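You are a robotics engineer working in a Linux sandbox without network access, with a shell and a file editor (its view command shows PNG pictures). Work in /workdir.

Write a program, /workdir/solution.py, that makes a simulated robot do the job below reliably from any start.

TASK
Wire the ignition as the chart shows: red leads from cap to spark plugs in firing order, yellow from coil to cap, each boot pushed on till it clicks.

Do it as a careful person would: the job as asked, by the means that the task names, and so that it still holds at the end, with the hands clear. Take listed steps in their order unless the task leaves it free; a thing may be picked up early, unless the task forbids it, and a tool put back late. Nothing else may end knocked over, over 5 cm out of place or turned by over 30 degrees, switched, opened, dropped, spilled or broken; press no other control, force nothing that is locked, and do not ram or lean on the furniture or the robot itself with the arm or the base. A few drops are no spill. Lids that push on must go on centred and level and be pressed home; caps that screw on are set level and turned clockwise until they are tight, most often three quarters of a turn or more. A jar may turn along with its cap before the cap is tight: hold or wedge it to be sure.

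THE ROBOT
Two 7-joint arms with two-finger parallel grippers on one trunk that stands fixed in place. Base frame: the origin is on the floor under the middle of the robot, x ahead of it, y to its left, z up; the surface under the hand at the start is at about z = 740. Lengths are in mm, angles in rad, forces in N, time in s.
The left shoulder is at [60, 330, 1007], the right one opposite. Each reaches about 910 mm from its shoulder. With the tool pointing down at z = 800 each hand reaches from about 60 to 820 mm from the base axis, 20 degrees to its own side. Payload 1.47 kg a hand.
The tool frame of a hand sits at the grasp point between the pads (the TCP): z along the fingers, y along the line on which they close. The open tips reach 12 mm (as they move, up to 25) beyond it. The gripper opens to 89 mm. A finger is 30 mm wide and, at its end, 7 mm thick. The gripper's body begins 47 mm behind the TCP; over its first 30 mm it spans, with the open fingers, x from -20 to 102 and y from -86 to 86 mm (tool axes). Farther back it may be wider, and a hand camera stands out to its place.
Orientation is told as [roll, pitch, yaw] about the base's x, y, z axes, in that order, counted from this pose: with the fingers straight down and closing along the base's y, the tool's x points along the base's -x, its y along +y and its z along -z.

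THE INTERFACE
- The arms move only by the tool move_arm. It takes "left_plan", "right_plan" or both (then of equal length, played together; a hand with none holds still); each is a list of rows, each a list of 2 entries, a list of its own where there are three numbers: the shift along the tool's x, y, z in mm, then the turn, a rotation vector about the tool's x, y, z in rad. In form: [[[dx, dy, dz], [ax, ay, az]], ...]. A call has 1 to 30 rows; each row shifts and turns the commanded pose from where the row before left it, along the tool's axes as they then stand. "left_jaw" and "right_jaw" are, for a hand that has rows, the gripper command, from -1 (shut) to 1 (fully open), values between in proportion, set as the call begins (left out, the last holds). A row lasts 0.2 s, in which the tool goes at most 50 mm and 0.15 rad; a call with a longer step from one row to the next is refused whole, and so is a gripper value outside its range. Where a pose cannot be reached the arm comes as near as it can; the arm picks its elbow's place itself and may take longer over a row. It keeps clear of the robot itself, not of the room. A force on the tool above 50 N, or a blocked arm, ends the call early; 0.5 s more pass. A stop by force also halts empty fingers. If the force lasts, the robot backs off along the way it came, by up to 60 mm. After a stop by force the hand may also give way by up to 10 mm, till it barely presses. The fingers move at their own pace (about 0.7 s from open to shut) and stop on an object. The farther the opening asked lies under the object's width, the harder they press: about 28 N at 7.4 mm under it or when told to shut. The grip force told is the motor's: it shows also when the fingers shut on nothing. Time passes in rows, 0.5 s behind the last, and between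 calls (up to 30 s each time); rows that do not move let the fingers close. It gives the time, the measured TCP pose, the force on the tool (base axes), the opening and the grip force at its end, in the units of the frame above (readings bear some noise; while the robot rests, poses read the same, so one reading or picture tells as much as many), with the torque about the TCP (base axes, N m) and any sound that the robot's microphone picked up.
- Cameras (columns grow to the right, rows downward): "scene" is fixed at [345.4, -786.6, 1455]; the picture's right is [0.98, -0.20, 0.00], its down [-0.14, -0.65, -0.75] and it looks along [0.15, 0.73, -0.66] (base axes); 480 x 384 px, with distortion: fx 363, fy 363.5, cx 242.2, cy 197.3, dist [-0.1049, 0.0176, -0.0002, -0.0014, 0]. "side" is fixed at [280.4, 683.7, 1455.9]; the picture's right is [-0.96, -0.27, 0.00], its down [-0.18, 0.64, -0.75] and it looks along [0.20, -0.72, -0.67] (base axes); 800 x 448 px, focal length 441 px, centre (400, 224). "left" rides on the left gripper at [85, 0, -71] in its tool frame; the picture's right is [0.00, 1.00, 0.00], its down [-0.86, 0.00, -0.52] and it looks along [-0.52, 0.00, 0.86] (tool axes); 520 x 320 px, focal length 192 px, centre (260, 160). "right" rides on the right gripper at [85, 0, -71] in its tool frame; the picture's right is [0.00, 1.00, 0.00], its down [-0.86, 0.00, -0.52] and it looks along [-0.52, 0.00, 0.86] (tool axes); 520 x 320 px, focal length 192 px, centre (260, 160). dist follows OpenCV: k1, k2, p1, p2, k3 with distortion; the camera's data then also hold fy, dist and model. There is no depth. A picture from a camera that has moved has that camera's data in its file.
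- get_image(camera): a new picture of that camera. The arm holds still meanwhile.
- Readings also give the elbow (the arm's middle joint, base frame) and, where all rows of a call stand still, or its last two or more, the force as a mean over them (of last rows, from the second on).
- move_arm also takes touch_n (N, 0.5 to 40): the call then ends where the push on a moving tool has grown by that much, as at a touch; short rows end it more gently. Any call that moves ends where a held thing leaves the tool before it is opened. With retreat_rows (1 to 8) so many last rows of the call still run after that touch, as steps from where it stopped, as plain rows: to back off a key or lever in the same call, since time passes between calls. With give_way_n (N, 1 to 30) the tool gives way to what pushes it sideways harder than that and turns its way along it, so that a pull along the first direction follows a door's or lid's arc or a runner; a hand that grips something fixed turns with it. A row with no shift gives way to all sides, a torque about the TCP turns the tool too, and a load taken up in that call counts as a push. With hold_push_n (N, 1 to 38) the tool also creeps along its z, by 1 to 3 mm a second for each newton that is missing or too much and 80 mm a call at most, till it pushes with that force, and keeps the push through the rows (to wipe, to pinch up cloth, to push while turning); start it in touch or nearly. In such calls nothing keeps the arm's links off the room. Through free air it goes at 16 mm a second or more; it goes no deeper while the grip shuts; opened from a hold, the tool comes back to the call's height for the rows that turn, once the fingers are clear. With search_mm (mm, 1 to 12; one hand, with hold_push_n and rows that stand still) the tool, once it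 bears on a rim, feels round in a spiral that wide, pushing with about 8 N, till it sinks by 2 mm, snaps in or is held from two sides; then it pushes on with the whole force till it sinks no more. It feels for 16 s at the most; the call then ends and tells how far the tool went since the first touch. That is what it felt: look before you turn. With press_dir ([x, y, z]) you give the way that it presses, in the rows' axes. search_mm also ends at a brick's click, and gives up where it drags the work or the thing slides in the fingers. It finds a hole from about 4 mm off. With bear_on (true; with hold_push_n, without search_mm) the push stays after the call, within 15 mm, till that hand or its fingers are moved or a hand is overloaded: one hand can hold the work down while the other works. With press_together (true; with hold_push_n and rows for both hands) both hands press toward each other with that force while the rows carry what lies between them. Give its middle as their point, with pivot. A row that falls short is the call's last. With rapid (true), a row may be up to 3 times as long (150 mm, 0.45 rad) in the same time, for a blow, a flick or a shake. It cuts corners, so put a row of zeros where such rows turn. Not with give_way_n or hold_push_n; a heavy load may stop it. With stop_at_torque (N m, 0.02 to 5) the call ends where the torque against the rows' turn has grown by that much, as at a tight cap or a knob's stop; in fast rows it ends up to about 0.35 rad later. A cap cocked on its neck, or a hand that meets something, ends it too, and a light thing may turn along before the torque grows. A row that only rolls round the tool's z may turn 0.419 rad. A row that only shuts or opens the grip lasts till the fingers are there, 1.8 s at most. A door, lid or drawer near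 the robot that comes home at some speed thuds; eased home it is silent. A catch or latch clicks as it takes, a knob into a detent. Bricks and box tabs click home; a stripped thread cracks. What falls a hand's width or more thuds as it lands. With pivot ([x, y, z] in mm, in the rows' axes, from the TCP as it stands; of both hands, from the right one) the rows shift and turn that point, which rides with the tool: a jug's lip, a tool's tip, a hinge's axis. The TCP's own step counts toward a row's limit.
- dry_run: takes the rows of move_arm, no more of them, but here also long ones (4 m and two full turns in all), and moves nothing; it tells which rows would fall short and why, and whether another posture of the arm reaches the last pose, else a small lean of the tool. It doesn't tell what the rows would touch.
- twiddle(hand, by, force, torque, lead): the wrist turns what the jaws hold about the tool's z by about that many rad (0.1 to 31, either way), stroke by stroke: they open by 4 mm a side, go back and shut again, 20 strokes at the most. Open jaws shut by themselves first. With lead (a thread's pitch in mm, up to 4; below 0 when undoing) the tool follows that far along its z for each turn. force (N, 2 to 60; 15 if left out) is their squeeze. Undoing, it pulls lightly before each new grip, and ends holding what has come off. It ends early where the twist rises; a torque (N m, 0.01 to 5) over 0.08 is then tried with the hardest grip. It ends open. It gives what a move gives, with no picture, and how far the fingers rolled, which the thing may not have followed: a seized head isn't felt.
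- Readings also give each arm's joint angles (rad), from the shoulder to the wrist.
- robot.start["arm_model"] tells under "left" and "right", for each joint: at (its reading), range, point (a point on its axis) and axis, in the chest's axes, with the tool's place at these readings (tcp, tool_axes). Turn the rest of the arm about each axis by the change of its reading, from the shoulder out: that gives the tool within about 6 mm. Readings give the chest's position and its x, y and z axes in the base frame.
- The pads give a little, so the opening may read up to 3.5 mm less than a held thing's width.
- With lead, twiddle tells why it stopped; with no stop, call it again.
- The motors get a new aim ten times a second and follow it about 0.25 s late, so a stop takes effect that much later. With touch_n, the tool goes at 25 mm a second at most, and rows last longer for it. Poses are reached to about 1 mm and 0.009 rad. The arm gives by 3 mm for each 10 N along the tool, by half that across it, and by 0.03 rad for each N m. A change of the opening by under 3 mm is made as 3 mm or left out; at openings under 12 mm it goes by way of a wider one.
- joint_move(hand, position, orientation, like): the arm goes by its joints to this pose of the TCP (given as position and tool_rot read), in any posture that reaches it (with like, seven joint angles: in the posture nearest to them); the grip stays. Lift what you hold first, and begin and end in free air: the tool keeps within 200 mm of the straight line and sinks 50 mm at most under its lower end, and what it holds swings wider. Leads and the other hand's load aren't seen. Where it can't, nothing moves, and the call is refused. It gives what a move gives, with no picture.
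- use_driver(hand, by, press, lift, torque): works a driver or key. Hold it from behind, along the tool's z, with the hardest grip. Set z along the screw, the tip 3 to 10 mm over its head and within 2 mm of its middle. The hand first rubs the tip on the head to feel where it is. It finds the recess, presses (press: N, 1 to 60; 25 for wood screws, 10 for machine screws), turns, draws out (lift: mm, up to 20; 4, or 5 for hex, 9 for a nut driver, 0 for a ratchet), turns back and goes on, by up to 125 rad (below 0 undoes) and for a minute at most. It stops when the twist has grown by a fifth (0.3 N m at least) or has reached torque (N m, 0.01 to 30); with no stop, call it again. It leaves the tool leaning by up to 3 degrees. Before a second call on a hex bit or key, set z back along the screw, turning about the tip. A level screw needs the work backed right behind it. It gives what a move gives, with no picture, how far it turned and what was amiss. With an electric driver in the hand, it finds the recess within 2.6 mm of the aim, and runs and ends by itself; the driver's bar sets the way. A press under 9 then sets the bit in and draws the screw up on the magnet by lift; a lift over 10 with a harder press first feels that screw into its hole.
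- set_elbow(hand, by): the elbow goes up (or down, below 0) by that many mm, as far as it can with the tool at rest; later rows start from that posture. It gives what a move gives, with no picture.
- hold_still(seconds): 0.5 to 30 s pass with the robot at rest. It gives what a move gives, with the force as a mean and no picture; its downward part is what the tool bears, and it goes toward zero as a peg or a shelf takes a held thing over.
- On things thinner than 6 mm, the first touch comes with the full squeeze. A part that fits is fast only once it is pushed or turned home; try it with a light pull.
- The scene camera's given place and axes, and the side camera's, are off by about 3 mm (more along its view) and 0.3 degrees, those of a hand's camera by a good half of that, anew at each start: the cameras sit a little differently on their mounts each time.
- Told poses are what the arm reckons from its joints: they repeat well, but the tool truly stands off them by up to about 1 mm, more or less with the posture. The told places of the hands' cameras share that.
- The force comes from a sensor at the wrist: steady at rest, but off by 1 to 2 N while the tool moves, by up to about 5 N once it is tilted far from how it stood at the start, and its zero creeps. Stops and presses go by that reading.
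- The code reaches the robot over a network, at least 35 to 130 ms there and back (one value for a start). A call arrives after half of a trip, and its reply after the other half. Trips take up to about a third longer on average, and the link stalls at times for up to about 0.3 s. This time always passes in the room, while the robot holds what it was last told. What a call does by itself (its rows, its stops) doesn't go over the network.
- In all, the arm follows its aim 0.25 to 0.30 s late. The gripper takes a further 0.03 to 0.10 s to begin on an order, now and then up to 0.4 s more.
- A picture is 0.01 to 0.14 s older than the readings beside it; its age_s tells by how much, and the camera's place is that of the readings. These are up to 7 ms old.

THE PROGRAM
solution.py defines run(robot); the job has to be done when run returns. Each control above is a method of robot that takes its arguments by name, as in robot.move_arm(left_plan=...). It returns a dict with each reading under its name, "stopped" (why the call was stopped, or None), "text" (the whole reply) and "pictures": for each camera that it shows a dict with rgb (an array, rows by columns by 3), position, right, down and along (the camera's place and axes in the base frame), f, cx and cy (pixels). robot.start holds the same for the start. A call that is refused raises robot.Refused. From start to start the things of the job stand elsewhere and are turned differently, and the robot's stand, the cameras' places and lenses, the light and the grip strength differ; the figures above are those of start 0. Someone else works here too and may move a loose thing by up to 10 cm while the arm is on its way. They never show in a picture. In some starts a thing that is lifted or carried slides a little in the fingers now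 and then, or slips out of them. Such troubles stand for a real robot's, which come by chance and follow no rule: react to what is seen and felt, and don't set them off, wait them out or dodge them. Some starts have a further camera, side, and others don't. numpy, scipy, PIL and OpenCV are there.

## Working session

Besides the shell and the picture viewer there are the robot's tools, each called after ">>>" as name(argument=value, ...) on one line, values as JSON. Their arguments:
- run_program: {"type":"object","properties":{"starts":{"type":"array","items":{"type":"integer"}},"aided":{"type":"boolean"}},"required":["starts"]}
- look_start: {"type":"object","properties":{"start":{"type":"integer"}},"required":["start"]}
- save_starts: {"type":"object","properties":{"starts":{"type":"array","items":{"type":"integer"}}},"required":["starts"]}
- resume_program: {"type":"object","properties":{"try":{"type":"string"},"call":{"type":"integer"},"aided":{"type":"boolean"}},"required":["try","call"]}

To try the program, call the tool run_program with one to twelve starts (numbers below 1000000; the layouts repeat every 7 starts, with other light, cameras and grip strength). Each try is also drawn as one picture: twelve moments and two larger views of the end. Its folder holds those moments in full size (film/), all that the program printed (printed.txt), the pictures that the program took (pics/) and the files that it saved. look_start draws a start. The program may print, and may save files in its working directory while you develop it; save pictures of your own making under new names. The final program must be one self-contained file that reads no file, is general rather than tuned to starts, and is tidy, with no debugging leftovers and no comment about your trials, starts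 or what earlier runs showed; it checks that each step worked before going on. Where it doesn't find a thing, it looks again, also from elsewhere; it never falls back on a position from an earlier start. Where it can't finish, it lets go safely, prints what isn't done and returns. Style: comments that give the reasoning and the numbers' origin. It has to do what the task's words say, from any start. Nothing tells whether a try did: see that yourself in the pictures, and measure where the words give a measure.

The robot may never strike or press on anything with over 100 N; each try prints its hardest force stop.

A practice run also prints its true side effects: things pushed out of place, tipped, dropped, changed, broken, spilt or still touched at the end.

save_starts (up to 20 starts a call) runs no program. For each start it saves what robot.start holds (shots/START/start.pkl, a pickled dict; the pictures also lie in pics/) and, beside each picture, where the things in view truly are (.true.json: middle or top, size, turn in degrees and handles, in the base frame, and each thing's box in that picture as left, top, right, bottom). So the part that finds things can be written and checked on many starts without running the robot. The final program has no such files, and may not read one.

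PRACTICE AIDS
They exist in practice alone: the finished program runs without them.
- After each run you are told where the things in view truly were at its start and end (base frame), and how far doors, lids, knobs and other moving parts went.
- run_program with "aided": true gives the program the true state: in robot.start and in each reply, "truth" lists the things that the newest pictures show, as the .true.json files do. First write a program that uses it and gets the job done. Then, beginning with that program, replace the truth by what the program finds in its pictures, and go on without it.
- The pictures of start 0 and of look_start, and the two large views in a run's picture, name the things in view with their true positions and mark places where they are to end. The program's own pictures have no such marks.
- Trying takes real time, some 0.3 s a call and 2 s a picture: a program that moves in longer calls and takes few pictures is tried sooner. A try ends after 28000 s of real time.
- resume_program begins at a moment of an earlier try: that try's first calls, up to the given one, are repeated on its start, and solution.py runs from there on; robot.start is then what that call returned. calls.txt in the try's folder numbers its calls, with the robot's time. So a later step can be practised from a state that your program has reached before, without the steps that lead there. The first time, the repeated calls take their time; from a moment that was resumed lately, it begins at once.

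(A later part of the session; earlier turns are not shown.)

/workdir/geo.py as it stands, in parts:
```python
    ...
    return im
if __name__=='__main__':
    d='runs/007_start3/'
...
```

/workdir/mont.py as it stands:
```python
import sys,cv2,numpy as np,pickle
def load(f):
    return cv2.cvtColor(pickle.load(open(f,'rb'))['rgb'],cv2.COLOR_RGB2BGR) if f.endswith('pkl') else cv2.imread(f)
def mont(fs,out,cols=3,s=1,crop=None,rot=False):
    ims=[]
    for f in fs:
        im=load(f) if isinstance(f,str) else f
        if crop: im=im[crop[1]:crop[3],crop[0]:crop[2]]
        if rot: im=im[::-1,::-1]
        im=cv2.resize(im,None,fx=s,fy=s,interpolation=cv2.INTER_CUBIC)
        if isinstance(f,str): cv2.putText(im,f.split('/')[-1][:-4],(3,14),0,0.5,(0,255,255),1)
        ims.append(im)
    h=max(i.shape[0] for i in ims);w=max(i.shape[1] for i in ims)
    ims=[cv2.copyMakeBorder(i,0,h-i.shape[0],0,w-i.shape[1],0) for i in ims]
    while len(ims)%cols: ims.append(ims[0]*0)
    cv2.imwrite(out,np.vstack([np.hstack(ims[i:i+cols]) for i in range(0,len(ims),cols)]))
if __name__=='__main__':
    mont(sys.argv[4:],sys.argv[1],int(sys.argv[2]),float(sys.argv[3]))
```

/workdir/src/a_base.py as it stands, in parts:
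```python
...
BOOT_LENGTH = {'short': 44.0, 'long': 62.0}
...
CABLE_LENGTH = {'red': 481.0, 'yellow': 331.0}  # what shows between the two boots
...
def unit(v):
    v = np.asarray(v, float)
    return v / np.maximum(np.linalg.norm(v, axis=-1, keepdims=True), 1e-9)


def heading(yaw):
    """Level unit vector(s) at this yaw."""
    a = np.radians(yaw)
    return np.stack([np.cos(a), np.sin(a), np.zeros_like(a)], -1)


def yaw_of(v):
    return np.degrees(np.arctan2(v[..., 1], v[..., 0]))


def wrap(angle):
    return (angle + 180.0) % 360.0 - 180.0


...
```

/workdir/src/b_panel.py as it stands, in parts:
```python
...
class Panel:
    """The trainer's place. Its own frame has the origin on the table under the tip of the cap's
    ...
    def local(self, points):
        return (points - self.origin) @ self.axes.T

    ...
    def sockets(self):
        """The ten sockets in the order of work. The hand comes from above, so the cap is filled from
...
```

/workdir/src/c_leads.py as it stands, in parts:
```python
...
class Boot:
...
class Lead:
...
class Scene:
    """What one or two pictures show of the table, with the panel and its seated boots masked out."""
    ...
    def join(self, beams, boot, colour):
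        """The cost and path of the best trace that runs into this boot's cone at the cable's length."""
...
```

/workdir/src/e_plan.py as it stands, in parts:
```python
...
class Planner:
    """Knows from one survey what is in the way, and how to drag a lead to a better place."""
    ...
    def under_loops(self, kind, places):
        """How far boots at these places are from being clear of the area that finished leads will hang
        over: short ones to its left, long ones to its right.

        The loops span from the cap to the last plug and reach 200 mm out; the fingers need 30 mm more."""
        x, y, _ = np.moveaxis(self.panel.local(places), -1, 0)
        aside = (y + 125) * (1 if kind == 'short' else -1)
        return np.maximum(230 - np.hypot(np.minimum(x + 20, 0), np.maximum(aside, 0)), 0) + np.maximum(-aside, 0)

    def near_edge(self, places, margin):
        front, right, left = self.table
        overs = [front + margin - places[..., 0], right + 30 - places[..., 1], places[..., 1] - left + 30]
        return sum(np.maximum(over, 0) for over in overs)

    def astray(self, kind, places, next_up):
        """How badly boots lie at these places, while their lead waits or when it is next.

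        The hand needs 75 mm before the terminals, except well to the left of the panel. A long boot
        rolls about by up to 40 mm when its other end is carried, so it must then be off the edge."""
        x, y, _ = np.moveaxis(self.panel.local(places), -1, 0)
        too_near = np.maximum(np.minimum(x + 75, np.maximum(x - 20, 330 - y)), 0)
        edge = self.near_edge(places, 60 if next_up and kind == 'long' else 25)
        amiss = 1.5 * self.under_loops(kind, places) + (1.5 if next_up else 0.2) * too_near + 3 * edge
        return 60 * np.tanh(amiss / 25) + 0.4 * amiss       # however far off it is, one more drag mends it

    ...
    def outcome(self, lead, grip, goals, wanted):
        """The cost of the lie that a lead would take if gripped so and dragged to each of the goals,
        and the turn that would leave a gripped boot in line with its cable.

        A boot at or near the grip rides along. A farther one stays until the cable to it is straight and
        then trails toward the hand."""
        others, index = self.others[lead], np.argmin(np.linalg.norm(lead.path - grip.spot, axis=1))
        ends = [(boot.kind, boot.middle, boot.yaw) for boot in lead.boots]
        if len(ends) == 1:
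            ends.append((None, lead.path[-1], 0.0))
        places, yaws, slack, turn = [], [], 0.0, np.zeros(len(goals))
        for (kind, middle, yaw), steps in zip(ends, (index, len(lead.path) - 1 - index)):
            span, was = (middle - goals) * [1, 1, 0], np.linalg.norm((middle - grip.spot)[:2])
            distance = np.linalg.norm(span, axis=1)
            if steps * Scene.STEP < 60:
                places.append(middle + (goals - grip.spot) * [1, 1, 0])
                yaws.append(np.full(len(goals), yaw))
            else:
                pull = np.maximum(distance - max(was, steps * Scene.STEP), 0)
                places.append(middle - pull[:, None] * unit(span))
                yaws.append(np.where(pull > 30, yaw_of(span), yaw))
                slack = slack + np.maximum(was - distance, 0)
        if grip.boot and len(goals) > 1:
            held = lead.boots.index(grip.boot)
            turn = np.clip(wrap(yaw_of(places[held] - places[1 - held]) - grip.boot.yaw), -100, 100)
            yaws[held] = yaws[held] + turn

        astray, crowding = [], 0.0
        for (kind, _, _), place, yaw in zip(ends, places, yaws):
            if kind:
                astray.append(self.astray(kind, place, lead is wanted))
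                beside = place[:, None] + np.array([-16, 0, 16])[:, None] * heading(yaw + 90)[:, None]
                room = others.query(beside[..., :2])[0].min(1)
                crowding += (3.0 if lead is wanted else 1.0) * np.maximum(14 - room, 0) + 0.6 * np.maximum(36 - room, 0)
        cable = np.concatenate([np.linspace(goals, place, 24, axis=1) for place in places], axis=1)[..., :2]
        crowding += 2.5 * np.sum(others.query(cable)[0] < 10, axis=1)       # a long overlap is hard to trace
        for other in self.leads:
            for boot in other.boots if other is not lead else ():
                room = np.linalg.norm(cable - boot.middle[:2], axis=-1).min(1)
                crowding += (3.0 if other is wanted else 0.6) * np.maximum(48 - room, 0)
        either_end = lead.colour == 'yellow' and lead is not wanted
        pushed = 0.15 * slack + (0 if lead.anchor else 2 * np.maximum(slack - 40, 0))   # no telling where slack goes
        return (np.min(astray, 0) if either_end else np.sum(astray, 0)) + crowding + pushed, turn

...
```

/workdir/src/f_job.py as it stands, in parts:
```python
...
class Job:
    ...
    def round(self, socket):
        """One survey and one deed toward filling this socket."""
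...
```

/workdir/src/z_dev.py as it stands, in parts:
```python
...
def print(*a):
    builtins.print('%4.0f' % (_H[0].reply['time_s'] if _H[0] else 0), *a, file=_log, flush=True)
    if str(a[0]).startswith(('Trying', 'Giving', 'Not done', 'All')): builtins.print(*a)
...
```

```bash
cd /workdir; python3 - <<'E'
s=open('src/e_plan.py').read()
s=s.replace("""            if steps * Scene.STEP < 60:""","""            if steps * Scene.STEP < 80:""")
s=s.replace("""                pull = np.maximum(distance - max(was, steps * Scene.STEP), 0)
                places.append(middle - pull[:, None] * unit(span))
                yaws.append(np.where(pull > 30, yaw_of(span), yaw))
                slack = slack + np.maximum(was - distance, 0)
""","""                pull, push = np.maximum(distance - max(was, steps * Scene.STEP), 0), np.maximum(was - distance, 0)
                if steps * Scene.STEP < 250:
                    pull, push = pull - push, 0.3 * push
                places.append(middle - pull[:, None] * unit(span))
                yaws.append(np.where(abs(pull) > 30, yaw_of(span), yaw))
                slack = slack + push
""")
s=s.replace("""A farther one stays until the cable to it is straight and
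        then trails toward the hand.""","""A farther one trails toward the hand once the cable to it
        is straight. Up to 250 mm the cable is stiff enough to push it, too.""")
s=s.replace("""        x, y, _ = np.moveaxis(self.panel.local(places), -1, 0)
        too_near = np.maximum(np.minimum(x + 75, np.maximum(x - 20, 330 - y)), 0)
""","")
s=s.replace("* too_near + 3","* self.too_near(places) + 3")
s=s.replace('''        The hand needs 75 mm before the terminals, except well to the left of the panel. A long boot
        rolls about by up to 40 mm when its other end is carried, so it must then be off the edge."""''','''        A long boot rolls about by up to 40 mm when its other end is carried, so it must then be off the edge."""''')
s=s.replace('''    def near_edge(''','''    def too_near(self, places):
        """How far places are inside the 75 mm before the terminals that the hand's width needs."""
        x, y, _ = np.moveaxis(self.panel.local(places), -1, 0)
        return np.maximum(np.minimum(x + 75, np.maximum(x - 20, 330 - y)), 0)

    def near_edge(''')
s=s.replace("""for place in places], axis=1)[..., :2]
""","""for place in places], axis=1)
        if lead.colour == 'red':    # cable brought into the open is a hold for getting at a boot
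            crowding += 0.8 * self.too_near(cable).mean(1)
        cable = cable[..., :2]
""")
open('src/e_plan.py','w').write(s)
E
cat > bed.py <<'E'
import dev
from dev import *
import sys,builtins
DS=8.
class W:
    def __init__(s,col,a,b,rng):
        s.col=col;s.kinds=['short','long' if col=='red' else 'short']
        s.n0,s.n1=5,(8 if col=='red' else 5);N=int(round(CABLE_LENGTH[col]/DS))+s.n0+s.n1+1
        d=unit(np.array(b,float)-a);t=(np.arange(N)-N/2)*DS
        s.p=(np.array(a)+b)/2+t[:,None]*d+(4*np.sin(t/45+rng.uniform(0,6)))[:,None]*[d[1],-d[0]];s.seat=[None,None]
    def boot(s,i):
        q=s.p if i==0 else s.p[::-1];n=(s.n0,s.n1)[i];y=float(yaw_of(q[0]-q[n]));k=s.kinds[i]
        return Boot(k,np.r_[q[n],749]+heading(y)*BOOT_LENGTH[k]/2,y,.5,{})
    def drag(s,spot,goal,turn):
        N=len(s.p);i=int(np.clip(np.argmin(np.linalg.norm(s.p-spot[:2],axis=1)),1,N-2));idx=[i-1,i+1]
        fixed=[j for e,js in((0,[0,4]),(1,[N-1,N-5])) if s.seat[e] for j in js]
        D=np.diff(np.eye(N),2,axis=0);k=np.full(N-2,1500.);k[:s.n0]*=50;k[-s.n1:]*=50
        w=np.ones(N);w[:s.n0]=3;w[-s.n1:]=3;K=D.T@(k[:,None]*D)
        p0=s.p[idx]-spot[:2];M=int(max(np.linalg.norm((goal-spot)[:2])/5,abs(turn)/3))+1;pf=s.p[fixed].copy()
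        for m in range(1,M+1):
            a=np.radians(turn*m/M);tg=spot[:2]+(goal-spot)[:2]*m/M+p0@np.array([[np.cos(a),np.sin(a)],[-np.sin(a),np.cos(a)]])
            ww=w.copy();ref=s.p.copy();ww[idx]=1e5;ref[idx]=tg;ww[fixed]=1e5;ref[fixed]=pf
            e=np.diff(s.p,axis=0);u=unit(e);C=np.zeros((N-1,N,2));C[np.arange(N-1),np.arange(1,N)]=u;C[np.arange(N-1),np.arange(N-1)]=-u;C=C.reshape(N-1,-1)
            H=np.kron(np.diag(ww)+K,np.eye(2))+3e4*C.T@C
            s.p=np.linalg.solve(H,(ww[:,None]*ref).ravel()+3e4*C.T@np.full(N-1,DS)).reshape(N,2)
            s.p[:,0]=np.where(abs(s.p[:,1]+50)<262,np.minimum(s.p[:,0],640),s.p[:,0])
REAL=[[(526,305,530,-227),(548,152,433,-368),(324,315,314,-218),(379,132,373,-401),(611,302,545,-65)],[(526,354,562,-177),(380,127,399,-408),(320,304,324,-228),(630,281,488,-230),(502,201,541,-171)],[(363,165,361,-370),(337,333,317,-201),(384,290,439,-241),(449,138,556,-375),(574,263,471,-96)],[(318,272,322,-260),(464,250,463,-283),(385,170,369,-362),(572,163,554,-370),(517,111,539,-262)],[(574,300,456,-215),(404,106,427,-426),(343,382,338,-147),(404,272,558,-234),(465,230,581,-120)],[(320,187,329,-346),(415,176,436,-355),(372,163,365,-369),(448,125,598,-381),(496,296,596,-61)],[(397,168,400,-361),(375,304,322,-225),(554,118,521,-410),(425,294,421,-238),(570,329,624,-39)]]
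def world(seed):
    r=np.random.default_rng(seed);U=r.uniform
    if seed<7: E=REAL[seed]
    else:
        E=[]
        for (x0,x1),(y0,y1),an,h in(((318,350),(-80,120),4,265),((360,415),(-160,-90),4,265),((410,545),(-90,90),16,265),((480,565),(-145,30),17,265),((520,600),(-80,145),18,187)):
            while 1:
                c=np.array([U(x0,x1),U(y0,y1)]);d=heading(90+U(-an,an))[:2]*h;e=(*(c+d),*(c-d))
                if min(e[0],e[2])>312 and max(e[0],e[2])<630 and all(abs(e[i]-o[i])>20 or abs(e[i+1]-o[i+1])>60 for o in E for i in(0,2)):break
            E.append(e)
    return [W('red' if i<4 else 'yellow',e[:2],e[2:],r) for i,e in enumerate(E)]
class FS:
    table=(290,-640,536);far=768
    def __init__(s,loops): s.t=cKDTree(np.vstack(loops+[np.full((1,2),1e4)]))
    def sample(s,P):
        r=(s.t.query(P[...,:2],distance_upper_bound=6)[0]<5)*1.;return {'red':r,'yellow':r*0,'dark':r*0}
class FH:
    def can_reach(s,h,r): return True
def pic(ws,txt):
    im=np.full((210,620,3),200,'u1');px=lambda p:(int((570-p[1])/2),int((690-p[0])/2))
    cv2.line(im,px((290,600)),px((290,-700)),(0,0,0))
    for lo,hi in Panel.SOLIDS: cv2.rectangle(im,px(lo[:2]+[560,25]),px(hi[:2]+[560,25]),(120,120,120),-1)
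    for w in ws:
        cv2.polylines(im,[np.array([px(p) for p in w.p])],False,(0,0,220) if w.col=='red' else (0,180,220),2)
        for i in(0,1): b=w.boot(i);cv2.line(im,px(b.rear),px(b.mouth),(40,40,40),7)
    cv2.putText(im,txt,(5,15),0,.45,(0,0,0));return im
def play(seed,verbose=False):
    ws=world(seed);J=Job.__new__(Job);J.hands=FH();P=J.panel=Panel(560,25,0,740,22);J.sockets=P.sockets();J.table=FS.table;J.free_end={};J.drags=0;J.failures=0
    log=[];ims=[];dev.print=lambda *a:log.append(' '.join(map(str,a)))
    def survey():
        J.leads=[];loops=[]
        for w in ws:
            if all(w.seat): loops.append(w.p);continue
            path=np.c_[w.p,np.full(len(w.p),745)][w.n0:-w.n1];fr=[i for i in(0,1) if not w.seat[i]]
            l=Lead(w.col,[w.boot(i) for i in fr],path[::-1] if fr==[1] else path,1.,w.seat[0] or w.seat[1]);l.w=w;l.fr=fr;J.leads.append(l)
        if verbose: ims.append(pic(ws,log[-1][:70] if log else ''))
        return Planner(FS(loops),J.leads,P,J.sockets)
    def drag(h,g,l,goal,turn): l.w.drag(g.spot,goal,turn)
    def plug(h,g,l,s):
        l.w.drag(g.spot,s.tip-[70,0,0],float(wrap(-g.yaw)));l.w.drag(s.tip-[70,0,0],s.tip-[10,0,0],0);s.filled=True;l.w.seat[l.fr[l.boots.index(g.boot)]]=s
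    J.survey,J.drag,J.plug=survey,drag,plug;res='ok'
    for n in range(45):
        s=next((s for s in J.sockets if not s.filled),None)
        if s is None:break
        try: J.round(s)
        except Trouble as t: res=str(t);break
        if any(not 292<w.boot(i).middle[0] or abs(w.boot(i).middle[1]+50)>605 for w in ws for i in(0,1)): res='OFF EDGE';survey();break
    else: res='LOOP'
    if verbose: mont(ims[:24],'v/a.png',3)
    return seed,res,sum(x.startswith('drag') for x in log)
if __name__=='__main__':
    if len(sys.argv)==2: builtins.print(play(int(sys.argv[1]),True))
    else:
        from multiprocessing import Pool
        R=Pool(2).map(play,range(int(sys.argv[1]),int(sys.argv[2])),1)
        builtins.print('drags',[r[2] for r in R],np.mean([r[2] for r in R]));builtins.print([r for r in R if r[1]!='ok'])
E
export OMP_NUM_THREADS=1 OPENBLAS_NUM_THREADS=1; time python3 bed.py 0 30; python3 bed.py 1
```

```text
drags [3, 14, 7, 4, 8, 4, 5, 10, 6, 10, 3, 5, 7, 10, 4, 5, 8, 5, 7, 9, 4, 6, 6, 36, 10, 8, 2, 7, 9, 8] 7.666666666666667
[(0, 'OFF EDGE', 3), (1, 'the boot for the plug 1 cannot be gripped', 14), (3, "no lead for the cap's middle tower can be gripped", 4), (4, 'the boot for the plug 1 cannot be gripped', 8), (6, 'no lead for the cap tower for plug 1 can be gripped', 5), (8, 'no lead for the cap tower for plug 1 can be gripped', 6), (10, "no lead for the cap's middle tower can be gripped", 3), (11, "no lead for the cap's middle tower can be gripped", 5), (12, 'no lead for the cap tower for plug 1 can be gripped', 7), (13, 'no lead for the cap tower for plug 1 can be gripped', 10), (14, "no lead for the cap's middle tower can be gripped", 4), (15, "no lead for the cap's middle tower can be gripped", 5), (16, 'no lead for the cap tower for plug 1 can be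 gripped', 8), (19, 'OFF EDGE', 9), (20, "no lead for the cap's middle tower can be gripped", 4), (21, "no lead for the cap's middle tower can be gripped", 6), (22, "no lead for the cap's middle tower can be gripped", 6), (23, 'LOOP', 36), (24, "no lead for the cap's middle tower can be gripped", 10), (25, 'the boot for the plug 1 cannot be gripped', 8), (26, 'OFF EDGE', 2), (27, "no lead for the cap's middle tower can be gripped", 7), (28, "no lead for the cap's middle tower can be gripped", 9)]
(1, 'the boot for the plug 1 cannot be gripped', 14)
real	3m20.965s
user	6m32.473s
sys	0m1.830s
```

View /workdir/v/a.png

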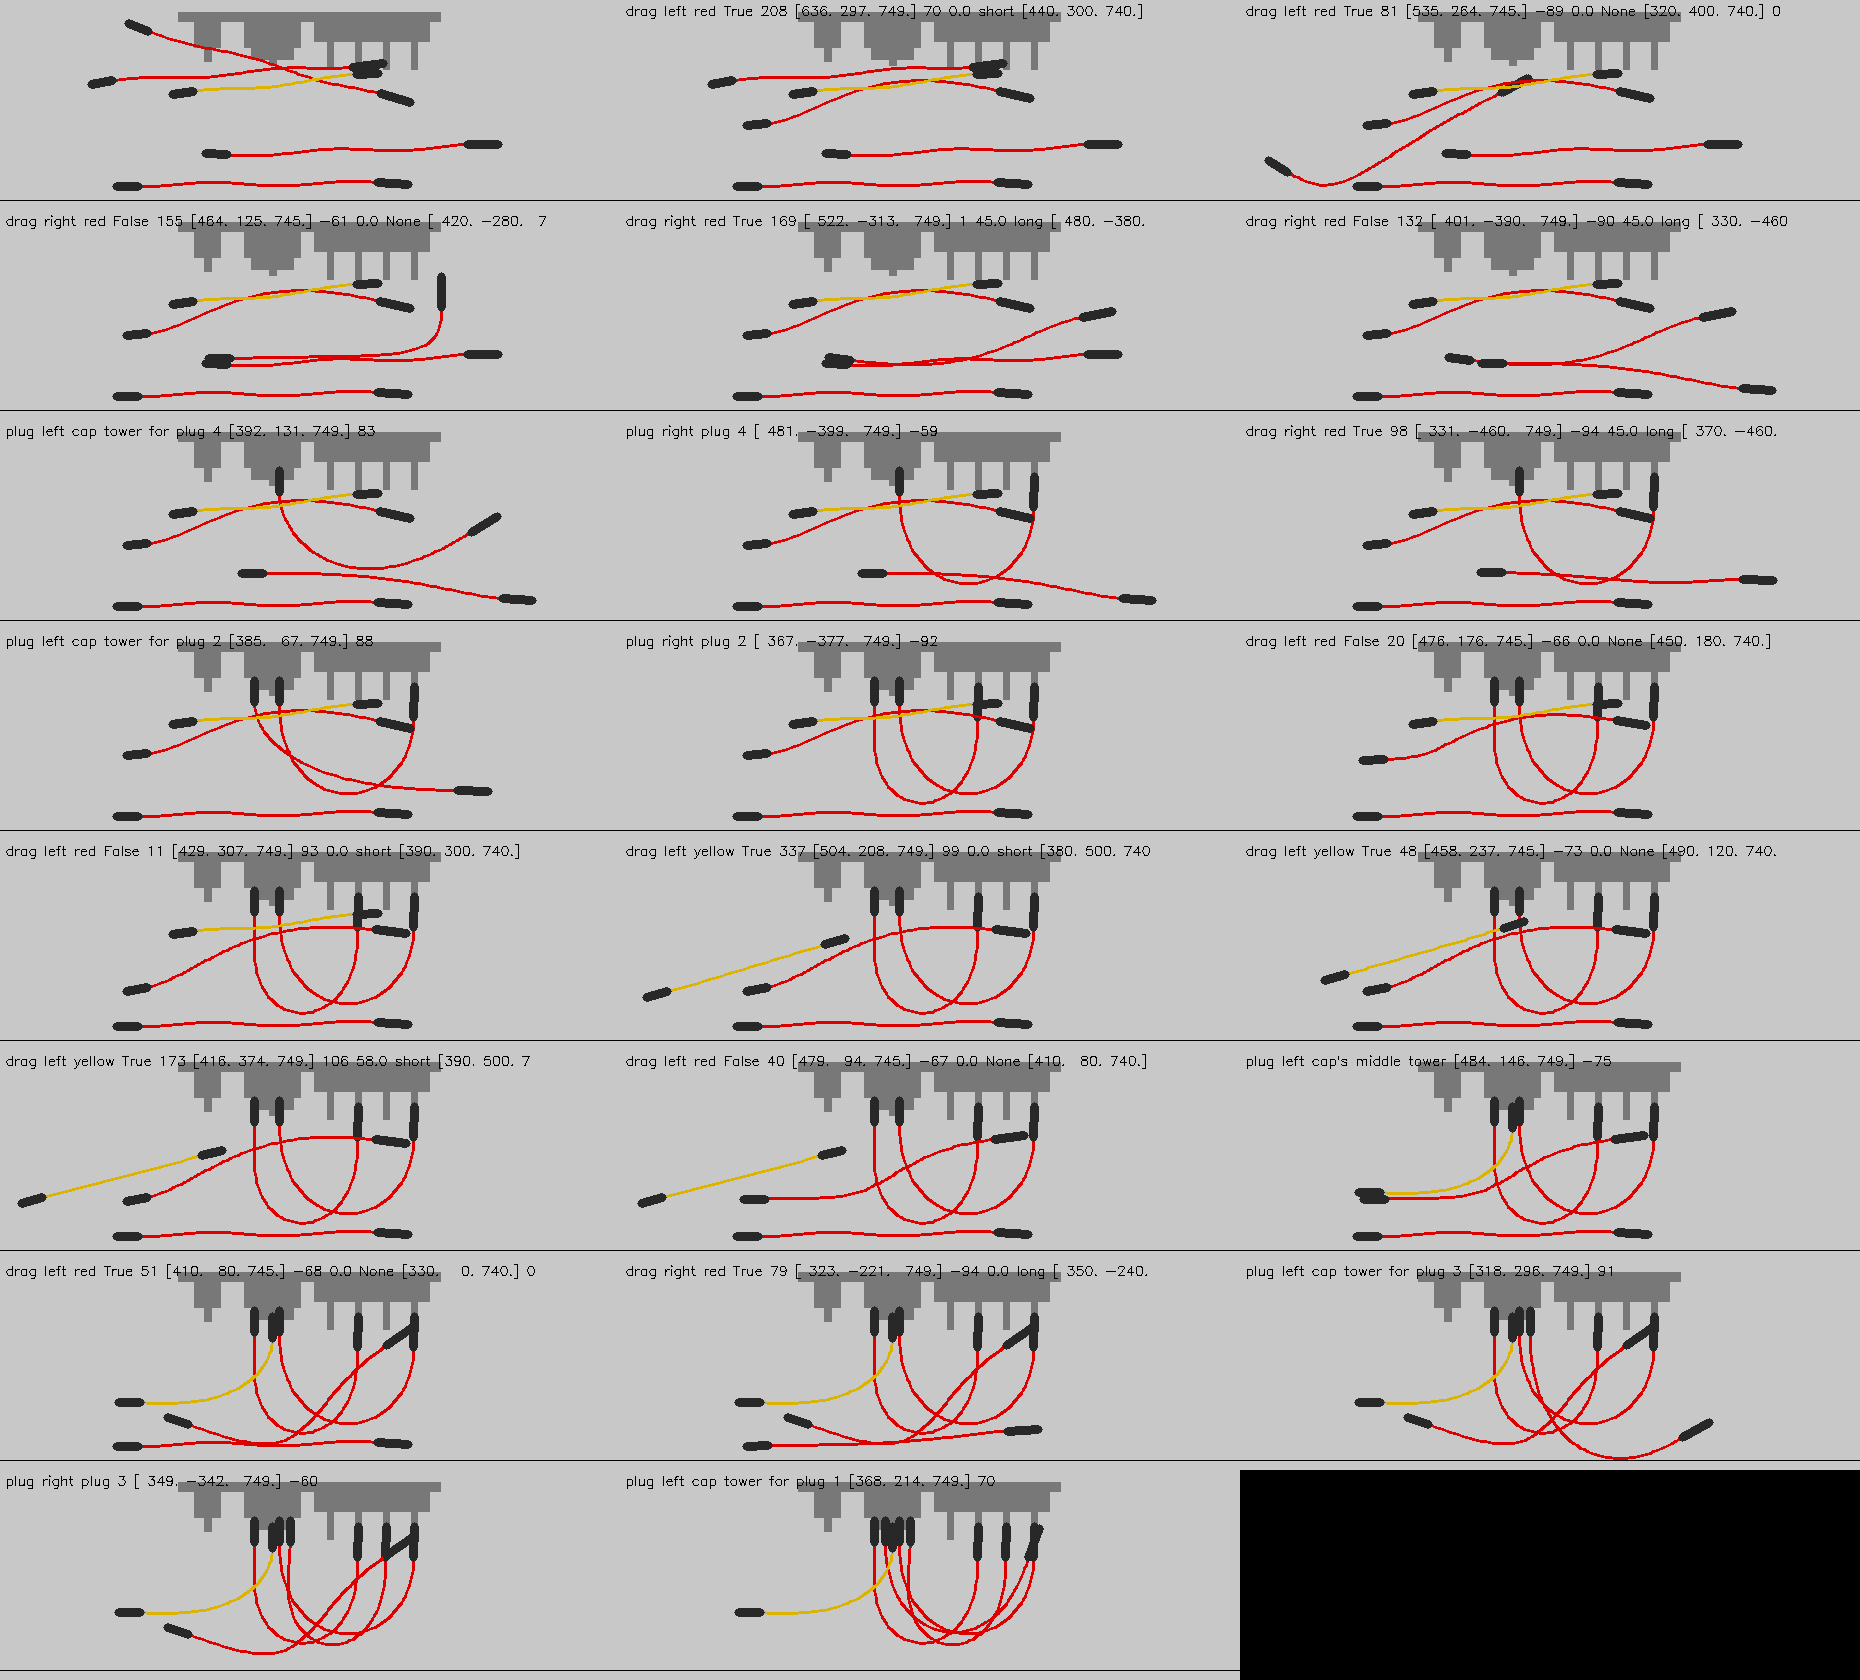

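```bash
cd /workdir && ls -la . src runs | head -80 && cat src/a_base.py src/b_panel.py
```

```text
.:
total 188
drwxr-xr-x  9 agent agent  4096 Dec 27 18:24 .
drwxr-xr-x 22 root  root   4096 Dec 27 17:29 ..
drwxr-xr-x  2 agent agent  4096 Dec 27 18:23 __pycache__
-rw-r--r--  1 agent agent  5724 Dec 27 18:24 bed.py
-rw-r--r--  1 agent agent  1872 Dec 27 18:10 dev.py
-rw-r--r--  1 agent agent   907 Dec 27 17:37 exp1.py
-rw-r--r--  1 agent agent  1174 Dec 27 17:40 exp2.py
-rw-r--r--  1 agent agent   557 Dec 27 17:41 exp3.py
-rw-r--r--  1 agent agent  2453 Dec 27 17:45 exp4.py
-rw-r--r--  1 agent agent  2658 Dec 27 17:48 exp5.py
-rw-r--r--  1 agent agent   891 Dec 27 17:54 exp6.py
-rw-r--r--  1 agent agent   977 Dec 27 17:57 exp7.py
-rw-r--r--  1 agent agent  1160 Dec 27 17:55 geo.py
-rw-r--r--  1 agent agent  2244 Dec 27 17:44 kin.py
-rw-r--r--  1 agent agent  1881 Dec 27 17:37 lib0.py
-rw-r--r--  1 agent agent  3093 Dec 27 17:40 lib1.py
-rwxr-xr-x  1 agent agent   181 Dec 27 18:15 mk.sh
-rw-r--r--  1 agent agent   941 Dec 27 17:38 mont.py
drwxr-xr-x  2 agent agent  4096 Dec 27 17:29 pics
drwxr-xr-x 21 agent agent  4096 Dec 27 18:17 runs
drwxr-xr-x 22 agent agent  4096 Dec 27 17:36 shots
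-rw-r--r--  1 agent agent 64313 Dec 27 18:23 solution.py
drwxr-xr-x  2 agent agent  4096 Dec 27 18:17 src
drwxr-xr-x  3 agent agent  4096 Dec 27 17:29 start0
-rw-r--r--  1 agent agent   381 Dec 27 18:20 sv.py
-rw-r--r--  1 agent agent   833 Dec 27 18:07 t1.py
-rw-r--r--  1 agent agent  1288 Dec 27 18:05 t2.py
-rw-r--r--  1 agent agent  1124 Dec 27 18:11 t3.py
-rw-r--r--  1 agent agent   731 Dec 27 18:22 t4.py
-rw-r--r--  1 agent agent   939 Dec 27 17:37 tri.py
drwxr-xr-x  2 agent agent  4096 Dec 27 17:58 v

runs:
total 84
drwxr-xr-x 21 agent agent 4096 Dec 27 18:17 .
drwxr-xr-x  9 agent agent 4096 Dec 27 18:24 ..
drwxr-xr-x  4 agent agent 4096 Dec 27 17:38 002_start0
drwxr-xr-x  4 agent agent 4096 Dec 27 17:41 003_start0
drwxr-xr-x  4 agent agent 4096 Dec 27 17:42 004_start0
drwxr-xr-x  4 agent agent 4096 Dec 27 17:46 005_start0
drwxr-xr-x  4 agent agent 4096 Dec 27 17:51 006_start0
drwxr-xr-x  4 agent agent 4096 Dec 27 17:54 007_start3
drwxr-xr-x  4 agent agent 4096 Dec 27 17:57 008_start0
drwxr-xr-x  4 agent agent 4096 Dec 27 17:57 008_start1
drwxr-xr-x  4 agent agent 4096 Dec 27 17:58 008_start10
drwxr-xr-x  4 agent agent 4096 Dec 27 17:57 008_start11
drwxr-xr-x  4 agent agent 4096 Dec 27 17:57 008_start2
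drwxr-xr-x  4 agent agent 4096 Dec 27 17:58 008_start3
drwxr-xr-x  4 agent agent 4096 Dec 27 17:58 008_start4
drwxr-xr-x  4 agent agent 4096 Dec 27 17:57 008_start5
drwxr-xr-x  4 agent agent 4096 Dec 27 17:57 008_start6
drwxr-xr-x  4 agent agent 4096 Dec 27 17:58 008_start7
drwxr-xr-x  4 agent agent 4096 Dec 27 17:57 008_start8
drwxr-xr-x  4 agent agent 4096 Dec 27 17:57 008_start9
drwxr-xr-x  4 agent agent 4096 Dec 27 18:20 009_start2

src:
total 88
drwxr-xr-x 2 agent agent  4096 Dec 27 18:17 .
drwxr-xr-x 9 agent agent  4096 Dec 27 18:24 ..
-rw-r--r-- 1 agent agent  5236 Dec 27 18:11 a_base.py
-rw-r--r-- 1 agent agent  8147 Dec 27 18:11 b_panel.py
-rw-r--r-- 1 agent agent 14099 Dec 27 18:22 c_leads.py
-rw-r--r-- 1 agent agent  5272 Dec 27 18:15 d_hands.py
-rw-r--r-- 1 agent agent 12498 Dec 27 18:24 e_plan.py
-rw-r--r-- 1 agent agent 16770 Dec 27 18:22 f_job.py
-rw-r--r-- 1 agent agent  2682 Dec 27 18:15 z_dev.py
"""Wires the ignition trainer: four red leads from cap to plugs, the yellow one from cap to coil.

The chart reads "Firing order 1-3-4-2, clockwise from the white mark. Long boots go on the plugs."
The hand cameras find the panel and trace the leads on the table. Boots that lie badly are first
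dragged into the open. Then one boot at a time is gripped from above and behind and pushed on
until it clicks. Lengths are in mm, forces in N and angles in degrees, in the base frame.
"""
import itertools
from dataclasses import dataclass

import cv2
import numpy as np
from scipy.optimize import minimize
from scipy.spatial import cKDTree
from scipy.spatial.transform import Rotation

FIRING_ORDER = (1, 3, 4, 2)
TABLE_Z = 740.0                                 # from the robot's description; grips feel for it
UP = np.array([0.0, 0.0, 1.0])

# Sizes of the leads, measured on the parts. A boot is a tube with a 9 mm cone toward its cable.
BOOT_LENGTH = {'short': 44.0, 'long': 62.0}
BOOT_RADIUS = {'short': 9.5, 'long': 9.0}
BOOT_DEPTH = {'short': 20.0, 'long': 39.0}      # how far a seated boot covers its terminal
CONE = 9.0
CABLE_RADIUS = 3.5
CABLE_LENGTH = {'red': 481.0, 'yellow': 331.0}  # what shows between the two boots


class Trouble(Exception):
    """A step that could not be done; the message says which."""


def unit(v):
    v = np.asarray(v, float)
    return v / np.maximum(np.linalg.norm(v, axis=-1, keepdims=True), 1e-9)


def heading(yaw):
    """Level unit vector(s) at this yaw."""
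    a = np.radians(yaw)
    return np.stack([np.cos(a), np.sin(a), np.zeros_like(a)], -1)


def yaw_of(v):
    return np.degrees(np.arctan2(v[..., 1], v[..., 0]))


def wrap(angle):
    return (angle + 180.0) % 360.0 - 180.0


def grid(*axes):
    """All combinations of the axes' values, one to a row."""
    return np.stack(np.meshgrid(*axes, indexing='ij'), -1).reshape(-1, len(axes))


def blur(image, sigma):
    return cv2.GaussianBlur(image, (0, 0), sigma)


def lookup(image, u, v, outside=0.0):
    """Bilinear values of an image at any array of pixel places."""
    count = u.size
    places = np.zeros((2, -(-count // 1024) * 1024), np.float32)    # remap takes no very long rows
    places[0, :count], places[1, :count] = u.ravel(), v.ravel()
    values = cv2.remap(image, places[0].reshape(-1, 1024), places[1].reshape(-1, 1024),
                       cv2.INTER_LINEAR, borderValue=(outside,) * 4)
    return values.reshape((-1,) + image.shape[2:])[:count].reshape(u.shape + image.shape[2:])


# ---------------------------------------------------------------------------------- pictures

class View:
    """A hand camera's picture, with colours taken relative to the table's own."""

    FINGER_ROW = 176        # the finger tips reach up to this row of the picture

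    def __init__(self, picture, side_shift=0.0):
        self.axes = np.array([picture['right'], picture['down'], picture['along']], float)
        self.position = np.array(picture['position'], float) + side_shift * self.axes[0]
        self.f = picture['f']
        self.centre = np.array([picture['cx'], picture['cy']]) - 0.5
        rgb = np.asarray(picture['rgb'], np.float32)
        self.width = rgb.shape[1]
        spots = grid(np.arange(310, 600, 8.0), np.arange(-500, 500, 8.0), [TABLE_Z])
        spots = spots[self.sees(spots)]
        table = self.at(rgb, spots) if len(spots) > 50 else rgb[:self.FINGER_ROW].reshape(-1, 3)
        self.rgb = rgb / np.maximum(np.median(table, axis=0), 1).astype(np.float32)

    def project(self, points):
        local = (points - self.position) @ self.axes.T
        pixel = self.f * local[..., :2] / np.maximum(local[..., 2:], 1.0) + self.centre
        return pixel[..., 0], pixel[..., 1]

    def ray(self, u, v):
        return unit(np.append((np.array([u, v]) - self.centre) / self.f, 1.0) @ self.axes)

    def at(self, image, points, outside=0.0):
        return lookup(image, *self.project(points), outside)

    def sees(self, points):
        """Which points lie in the picture and not behind its fingers."""
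        return self.shows(*self.project(points))

    def shows(self, u, v):
        # The half-shut fingers fill a wedge that is 96 pixels wide at their tips.
        beside = (np.abs(u - self.centre[0]) > 48 + v - self.FINGER_ROW) & (v < 270)
        return (u > 1) & (u < self.width - 2) & (v > 1) & ((v < self.FINGER_ROW) | beside)


def camera_side_shift(pictures):
    """How far a hand camera sits to the right of its told place, from where the fingers mirror.

    Of pictures from different poses the brightest value of each pixel is kept, which wipes out
    dark things behind the fingers. The rows used show the pads, about 108 mm from the lens.
    """
    red = np.max([np.asarray(p['rgb'], np.float32)[180:215, :, 0] for p in pictures], axis=0)
    edges = np.abs(cv2.Sobel(blur(red, 1.0), cv2.CV_32F, 1, 0))
    rows, offsets = np.meshgrid(np.arange(edges.shape[0]), np.arange(10, 60, 0.5))
    middle = pictures[0]['cx'] - 0.5
    shifts = np.arange(-12, 12, 0.1)
    match = [np.sum(lookup(edges, middle + s - offsets, rows) * lookup(edges, middle + s + offsets, rows))
             for s in shifts]
    return -shifts[np.argmax(match)] * 108.0 / pictures[0]['f']


# ---------------------------------------------------------------------------------- the panel

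@dataclass(eq=False)
class Socket:
    name: str
    tip: np.ndarray         # the terminal's free end
    boot: str               # the kind of boot that belongs on it
    colour: str
    filled: bool = False
    mate: 'Socket' = None   # where the lead's other end belongs


class Panel:
    """The trainer's place. Its own frame has the origin on the table under the tip of the cap's
    middle tower, x along the terminals into the panel, and y to the left. The sizes were measured
    on the trainer; its place, its turn and the turn of the cap come from the pictures."""

    CAP_HEIGHT, TOWER_CIRCLE, TOWER_X, CAP_FACE_X = 85.0, 38.0, 12.0, 37.5
    MIDDLE = np.array([0.0, 0.0, CAP_HEIGHT])
    COIL = np.array([6.0, 130.0, 65.0])
    PLUGS = np.array([[-9.0, -115.0 - 56.0 * k, 64.7] for k in range(4)])   # numbered from the cap
    BRASS = np.array([2.6, 0.0, 0.8])       # where a brass terminal shows brightest, from its end

    # Boxes (low corner, high corner) round all that is fixed: board, head, plugs, cap, coil.
    SOLIDS = np.array([
        [(88, -336, 0), (105, 188, 150)],
        [(48, -314, 40), (88, -84, 90)],
        *[[tip - (0, 6, 6), tip + (57, 6, 6)] for tip in PLUGS],
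        [(36, -56, 30), (88, 56, 140)],
        [(11, -42, 43), (36, 42, 127)],
        [(-1, -7, 78), (36, 7, 92)],
        [(36, 104, 39), (88, 156, 91)],
        [(7, 123, 58), (36, 137, 72)],
    ], float)

    def __init__(self, x, y, yaw, z=TABLE_Z, mark=0.0):
        self.origin = np.array([x, y, z], float)
        self.yaw, self.mark = yaw, mark
        self.axes = np.array([heading(yaw), heading(yaw + 90.0), UP])

    def world(self, local):
        return self.origin + np.asarray(local, float) @ self.axes

    def local(self, points):
        return (points - self.origin) @ self.axes.T

    def towers(self):
        """The outer towers' tips in the panel's frame, clockwise from the marked one."""
        a = np.radians(self.mark - 90.0 * np.arange(4))
        return np.stack([np.full(4, self.TOWER_X), self.TOWER_CIRCLE * np.sin(a),
                         self.CAP_HEIGHT + self.TOWER_CIRCLE * np.cos(a)], -1)

    def sockets(self):
        """The ten sockets in the order of work. The hand comes from above, so the cap is filled from
        the bottom up; each red lead is finished before the next, and the yellow one last of all."""
        pairs = [[Socket(f'cap tower for plug {number}', self.world(tower), 'short', 'red'),
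                  Socket(f'plug {number}', self.world(self.PLUGS[number - 1]), 'long', 'red')]
                 for number, tower in zip(FIRING_ORDER, self.towers())]
        middle = Socket("cap's middle tower", self.world(self.MIDDLE), 'short', 'yellow')
        coil = Socket('coil', self.world(self.COIL), 'short', 'yellow')
        for first, second in pairs + [[middle, coil]]:
            first.mate, second.mate = second, first
        return sum(sorted(pairs + [[middle]], key=lambda group: group[0].tip[2]), []) + [coil]

    def solids(self, sockets):
        """The fixed boxes and those of the seated boots, in the panel's frame."""
        boxes = list(self.SOLIDS)
        for socket in sockets:
            if socket.filled:
                mouth, r = self.local(socket.tip) + [BOOT_DEPTH[socket.boot], 0, 0], BOOT_RADIUS[socket.boot]
                boxes.append([mouth - [BOOT_LENGTH[socket.boot], r, r], mouth + [0, r, r]])
        return np.array(boxes)

    def plug_score(self, view):
        """How well the plugs' white insulators (10 wide, from 11.5 behind the tip) stand out where they should."""
        axis = self.PLUGS[:, None] + np.outer([15, 21, 27, 33], [1, 0, 0])

        def white(points):
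            return view.at(view.white, self.world(points))

        off = view.panel_pixel * 1.2 + 1.0      # probes lie this far to each side of an edge
        sides = sum(white(axis + [0, s * (5 - off), 0]) - white(axis + [0, s * (5 + off), 0]) for s in (1, -1))
        ends = white(self.PLUGS + [11.5 + off, 0, 0]) - white(self.PLUGS + [11.5 - off, 0, 0])
        return float(np.sum((sides.mean(1) / 2 + ends / 2) * view.sees(self.world(self.PLUGS))))

    def body_score(self, view):
        """How well the dark cap (108 wide) and coil (50 wide) stand out along their flanks."""
        flanks = np.array([[x, y + side * half, z] for y, z, half in ((0, self.CAP_HEIGHT, 54), (*self.COIL[1:], 25))
                           for x in (48, 60) for side in (1, -1)], float)
        out = np.outer([4, -4] * 4, [0, 1, 0])
        return float(np.mean(view.at(view.white, self.world(flanks + out)) - view.at(view.white, self.world(flanks - out))))

    def brass_score(self, view, tips):
        spots = self.world(np.asarray(tips) + self.BRASS)
        return float(np.sum(view.at(view.brass, spots) * view.sees(spots)))

    def score(self, view, with_towers=False):
        tips = [self.MIDDLE, self.COIL] + list(self.towers() if with_towers else [])
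        return self.plug_score(view) + 4 * self.body_score(view) + self.brass_score(view, tips)


def add_panel_maps(view):
    """Maps of what marks the panel: white porcelain, and brass spots about 6 mm wide."""
    red, green, blue = cv2.split(view.rgb)
    view.white = blur(np.minimum(red, blue), 0.7)
    yellow = green - blue + 0.3 * green
    view.panel_pixel = (view.position[2] - TABLE_Z - Panel.CAP_HEIGHT) / view.f     # mm
    size = 2.5 / view.panel_pixel
    view.brass = 4.0 * (blur(yellow, 0.7 * size) - blur(yellow, 1.8 * size))


def spot_panel(views):
    """A first guess of the panel from afar, or None. The cap is the largest dark red thing."""
    for view in views:
        add_panel_maps(view)
    guesses = []
    for view in views:
        red, green, _ = cv2.split(blur(view.rgb, 1.0))
        capish = blur(((red > 1.35 * green) & (red < 1.0)).astype(np.float32), 10.0)
        ray = view.ray(*cv2.minMaxLoc(capish)[3])
        cap = view.position + ray * (TABLE_Z + Panel.CAP_HEIGHT - view.position[2]) / ray[2]
        guesses += [Panel(*(cap + dx * heading(yaw) + dy * heading(yaw + 90))[:2], yaw)
                    for yaw, dx, dy in grid(np.arange(-30, 31, 2), np.arange(-60, -35, 6), np.arange(-24, 25, 4))]
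    scores = [sum(panel.score(view) for view in views) for panel in guesses]
    # Each plug and brass tip in its place adds about a half to a view's score.
    return guesses[np.argmax(scores)] if max(scores) > 2.0 * len(views) else None


def fit_panel(guess, views):
    """The panel that best explains close pictures of it, or None if it does not show in them."""
    for view in views:
        add_panel_maps(view)

    def cost(p, with_towers=False):
        return -sum(Panel(*p).score(view, with_towers) for view in views)

    def descend(p, with_towers):
        simplex = np.vstack([p, p + np.diag([2, 2, 1, 2, 4][:len(p)])])
        return minimize(cost, p, (with_towers,), 'Nelder-Mead', options={'initial_simplex': simplex, 'xatol': 0.03})

    starts = grid(guess.origin[0] + np.arange(-12, 13, 4), guess.origin[1] + np.arange(-6, 7, 3),
                  guess.yaw + np.arange(-4.5, 5, 1.5), [TABLE_Z])
    place = min((descend(p, False) for p in sorted(starts, key=cost)[:4]), key=lambda fit: fit.fun).x
    # The towers repeat every quarter turn; which one bears the mark is settled afterwards.
    turned = min((np.append(place, turn) for turn in range(0, 90, 3)), key=lambda p: cost(p, True))
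    descent = descend(turned, True).x
    panel = Panel(*descent)

    # The mark is a white ring of 11 mm radius on the cap's face, round the foot of one tower.
    a = np.radians(np.arange(0, 360, 10))
    ring = np.stack([np.full(len(a), Panel.CAP_FACE_X - Panel.TOWER_X), 11 * np.sin(a), 11 * np.cos(a)], -1)
    rings = panel.world(panel.towers()[:, None] + ring)
    whiteness = sum(np.median(view.at(view.white, rings), axis=1) for view in views)
    panel.mark -= 90.0 * np.argmax(whiteness)
    clear_mark = whiteness.max() > 1.4 * np.sort(whiteness)[-2]
    return panel if clear_mark and -cost(descent, True) > 4.0 * len(views) else None
```

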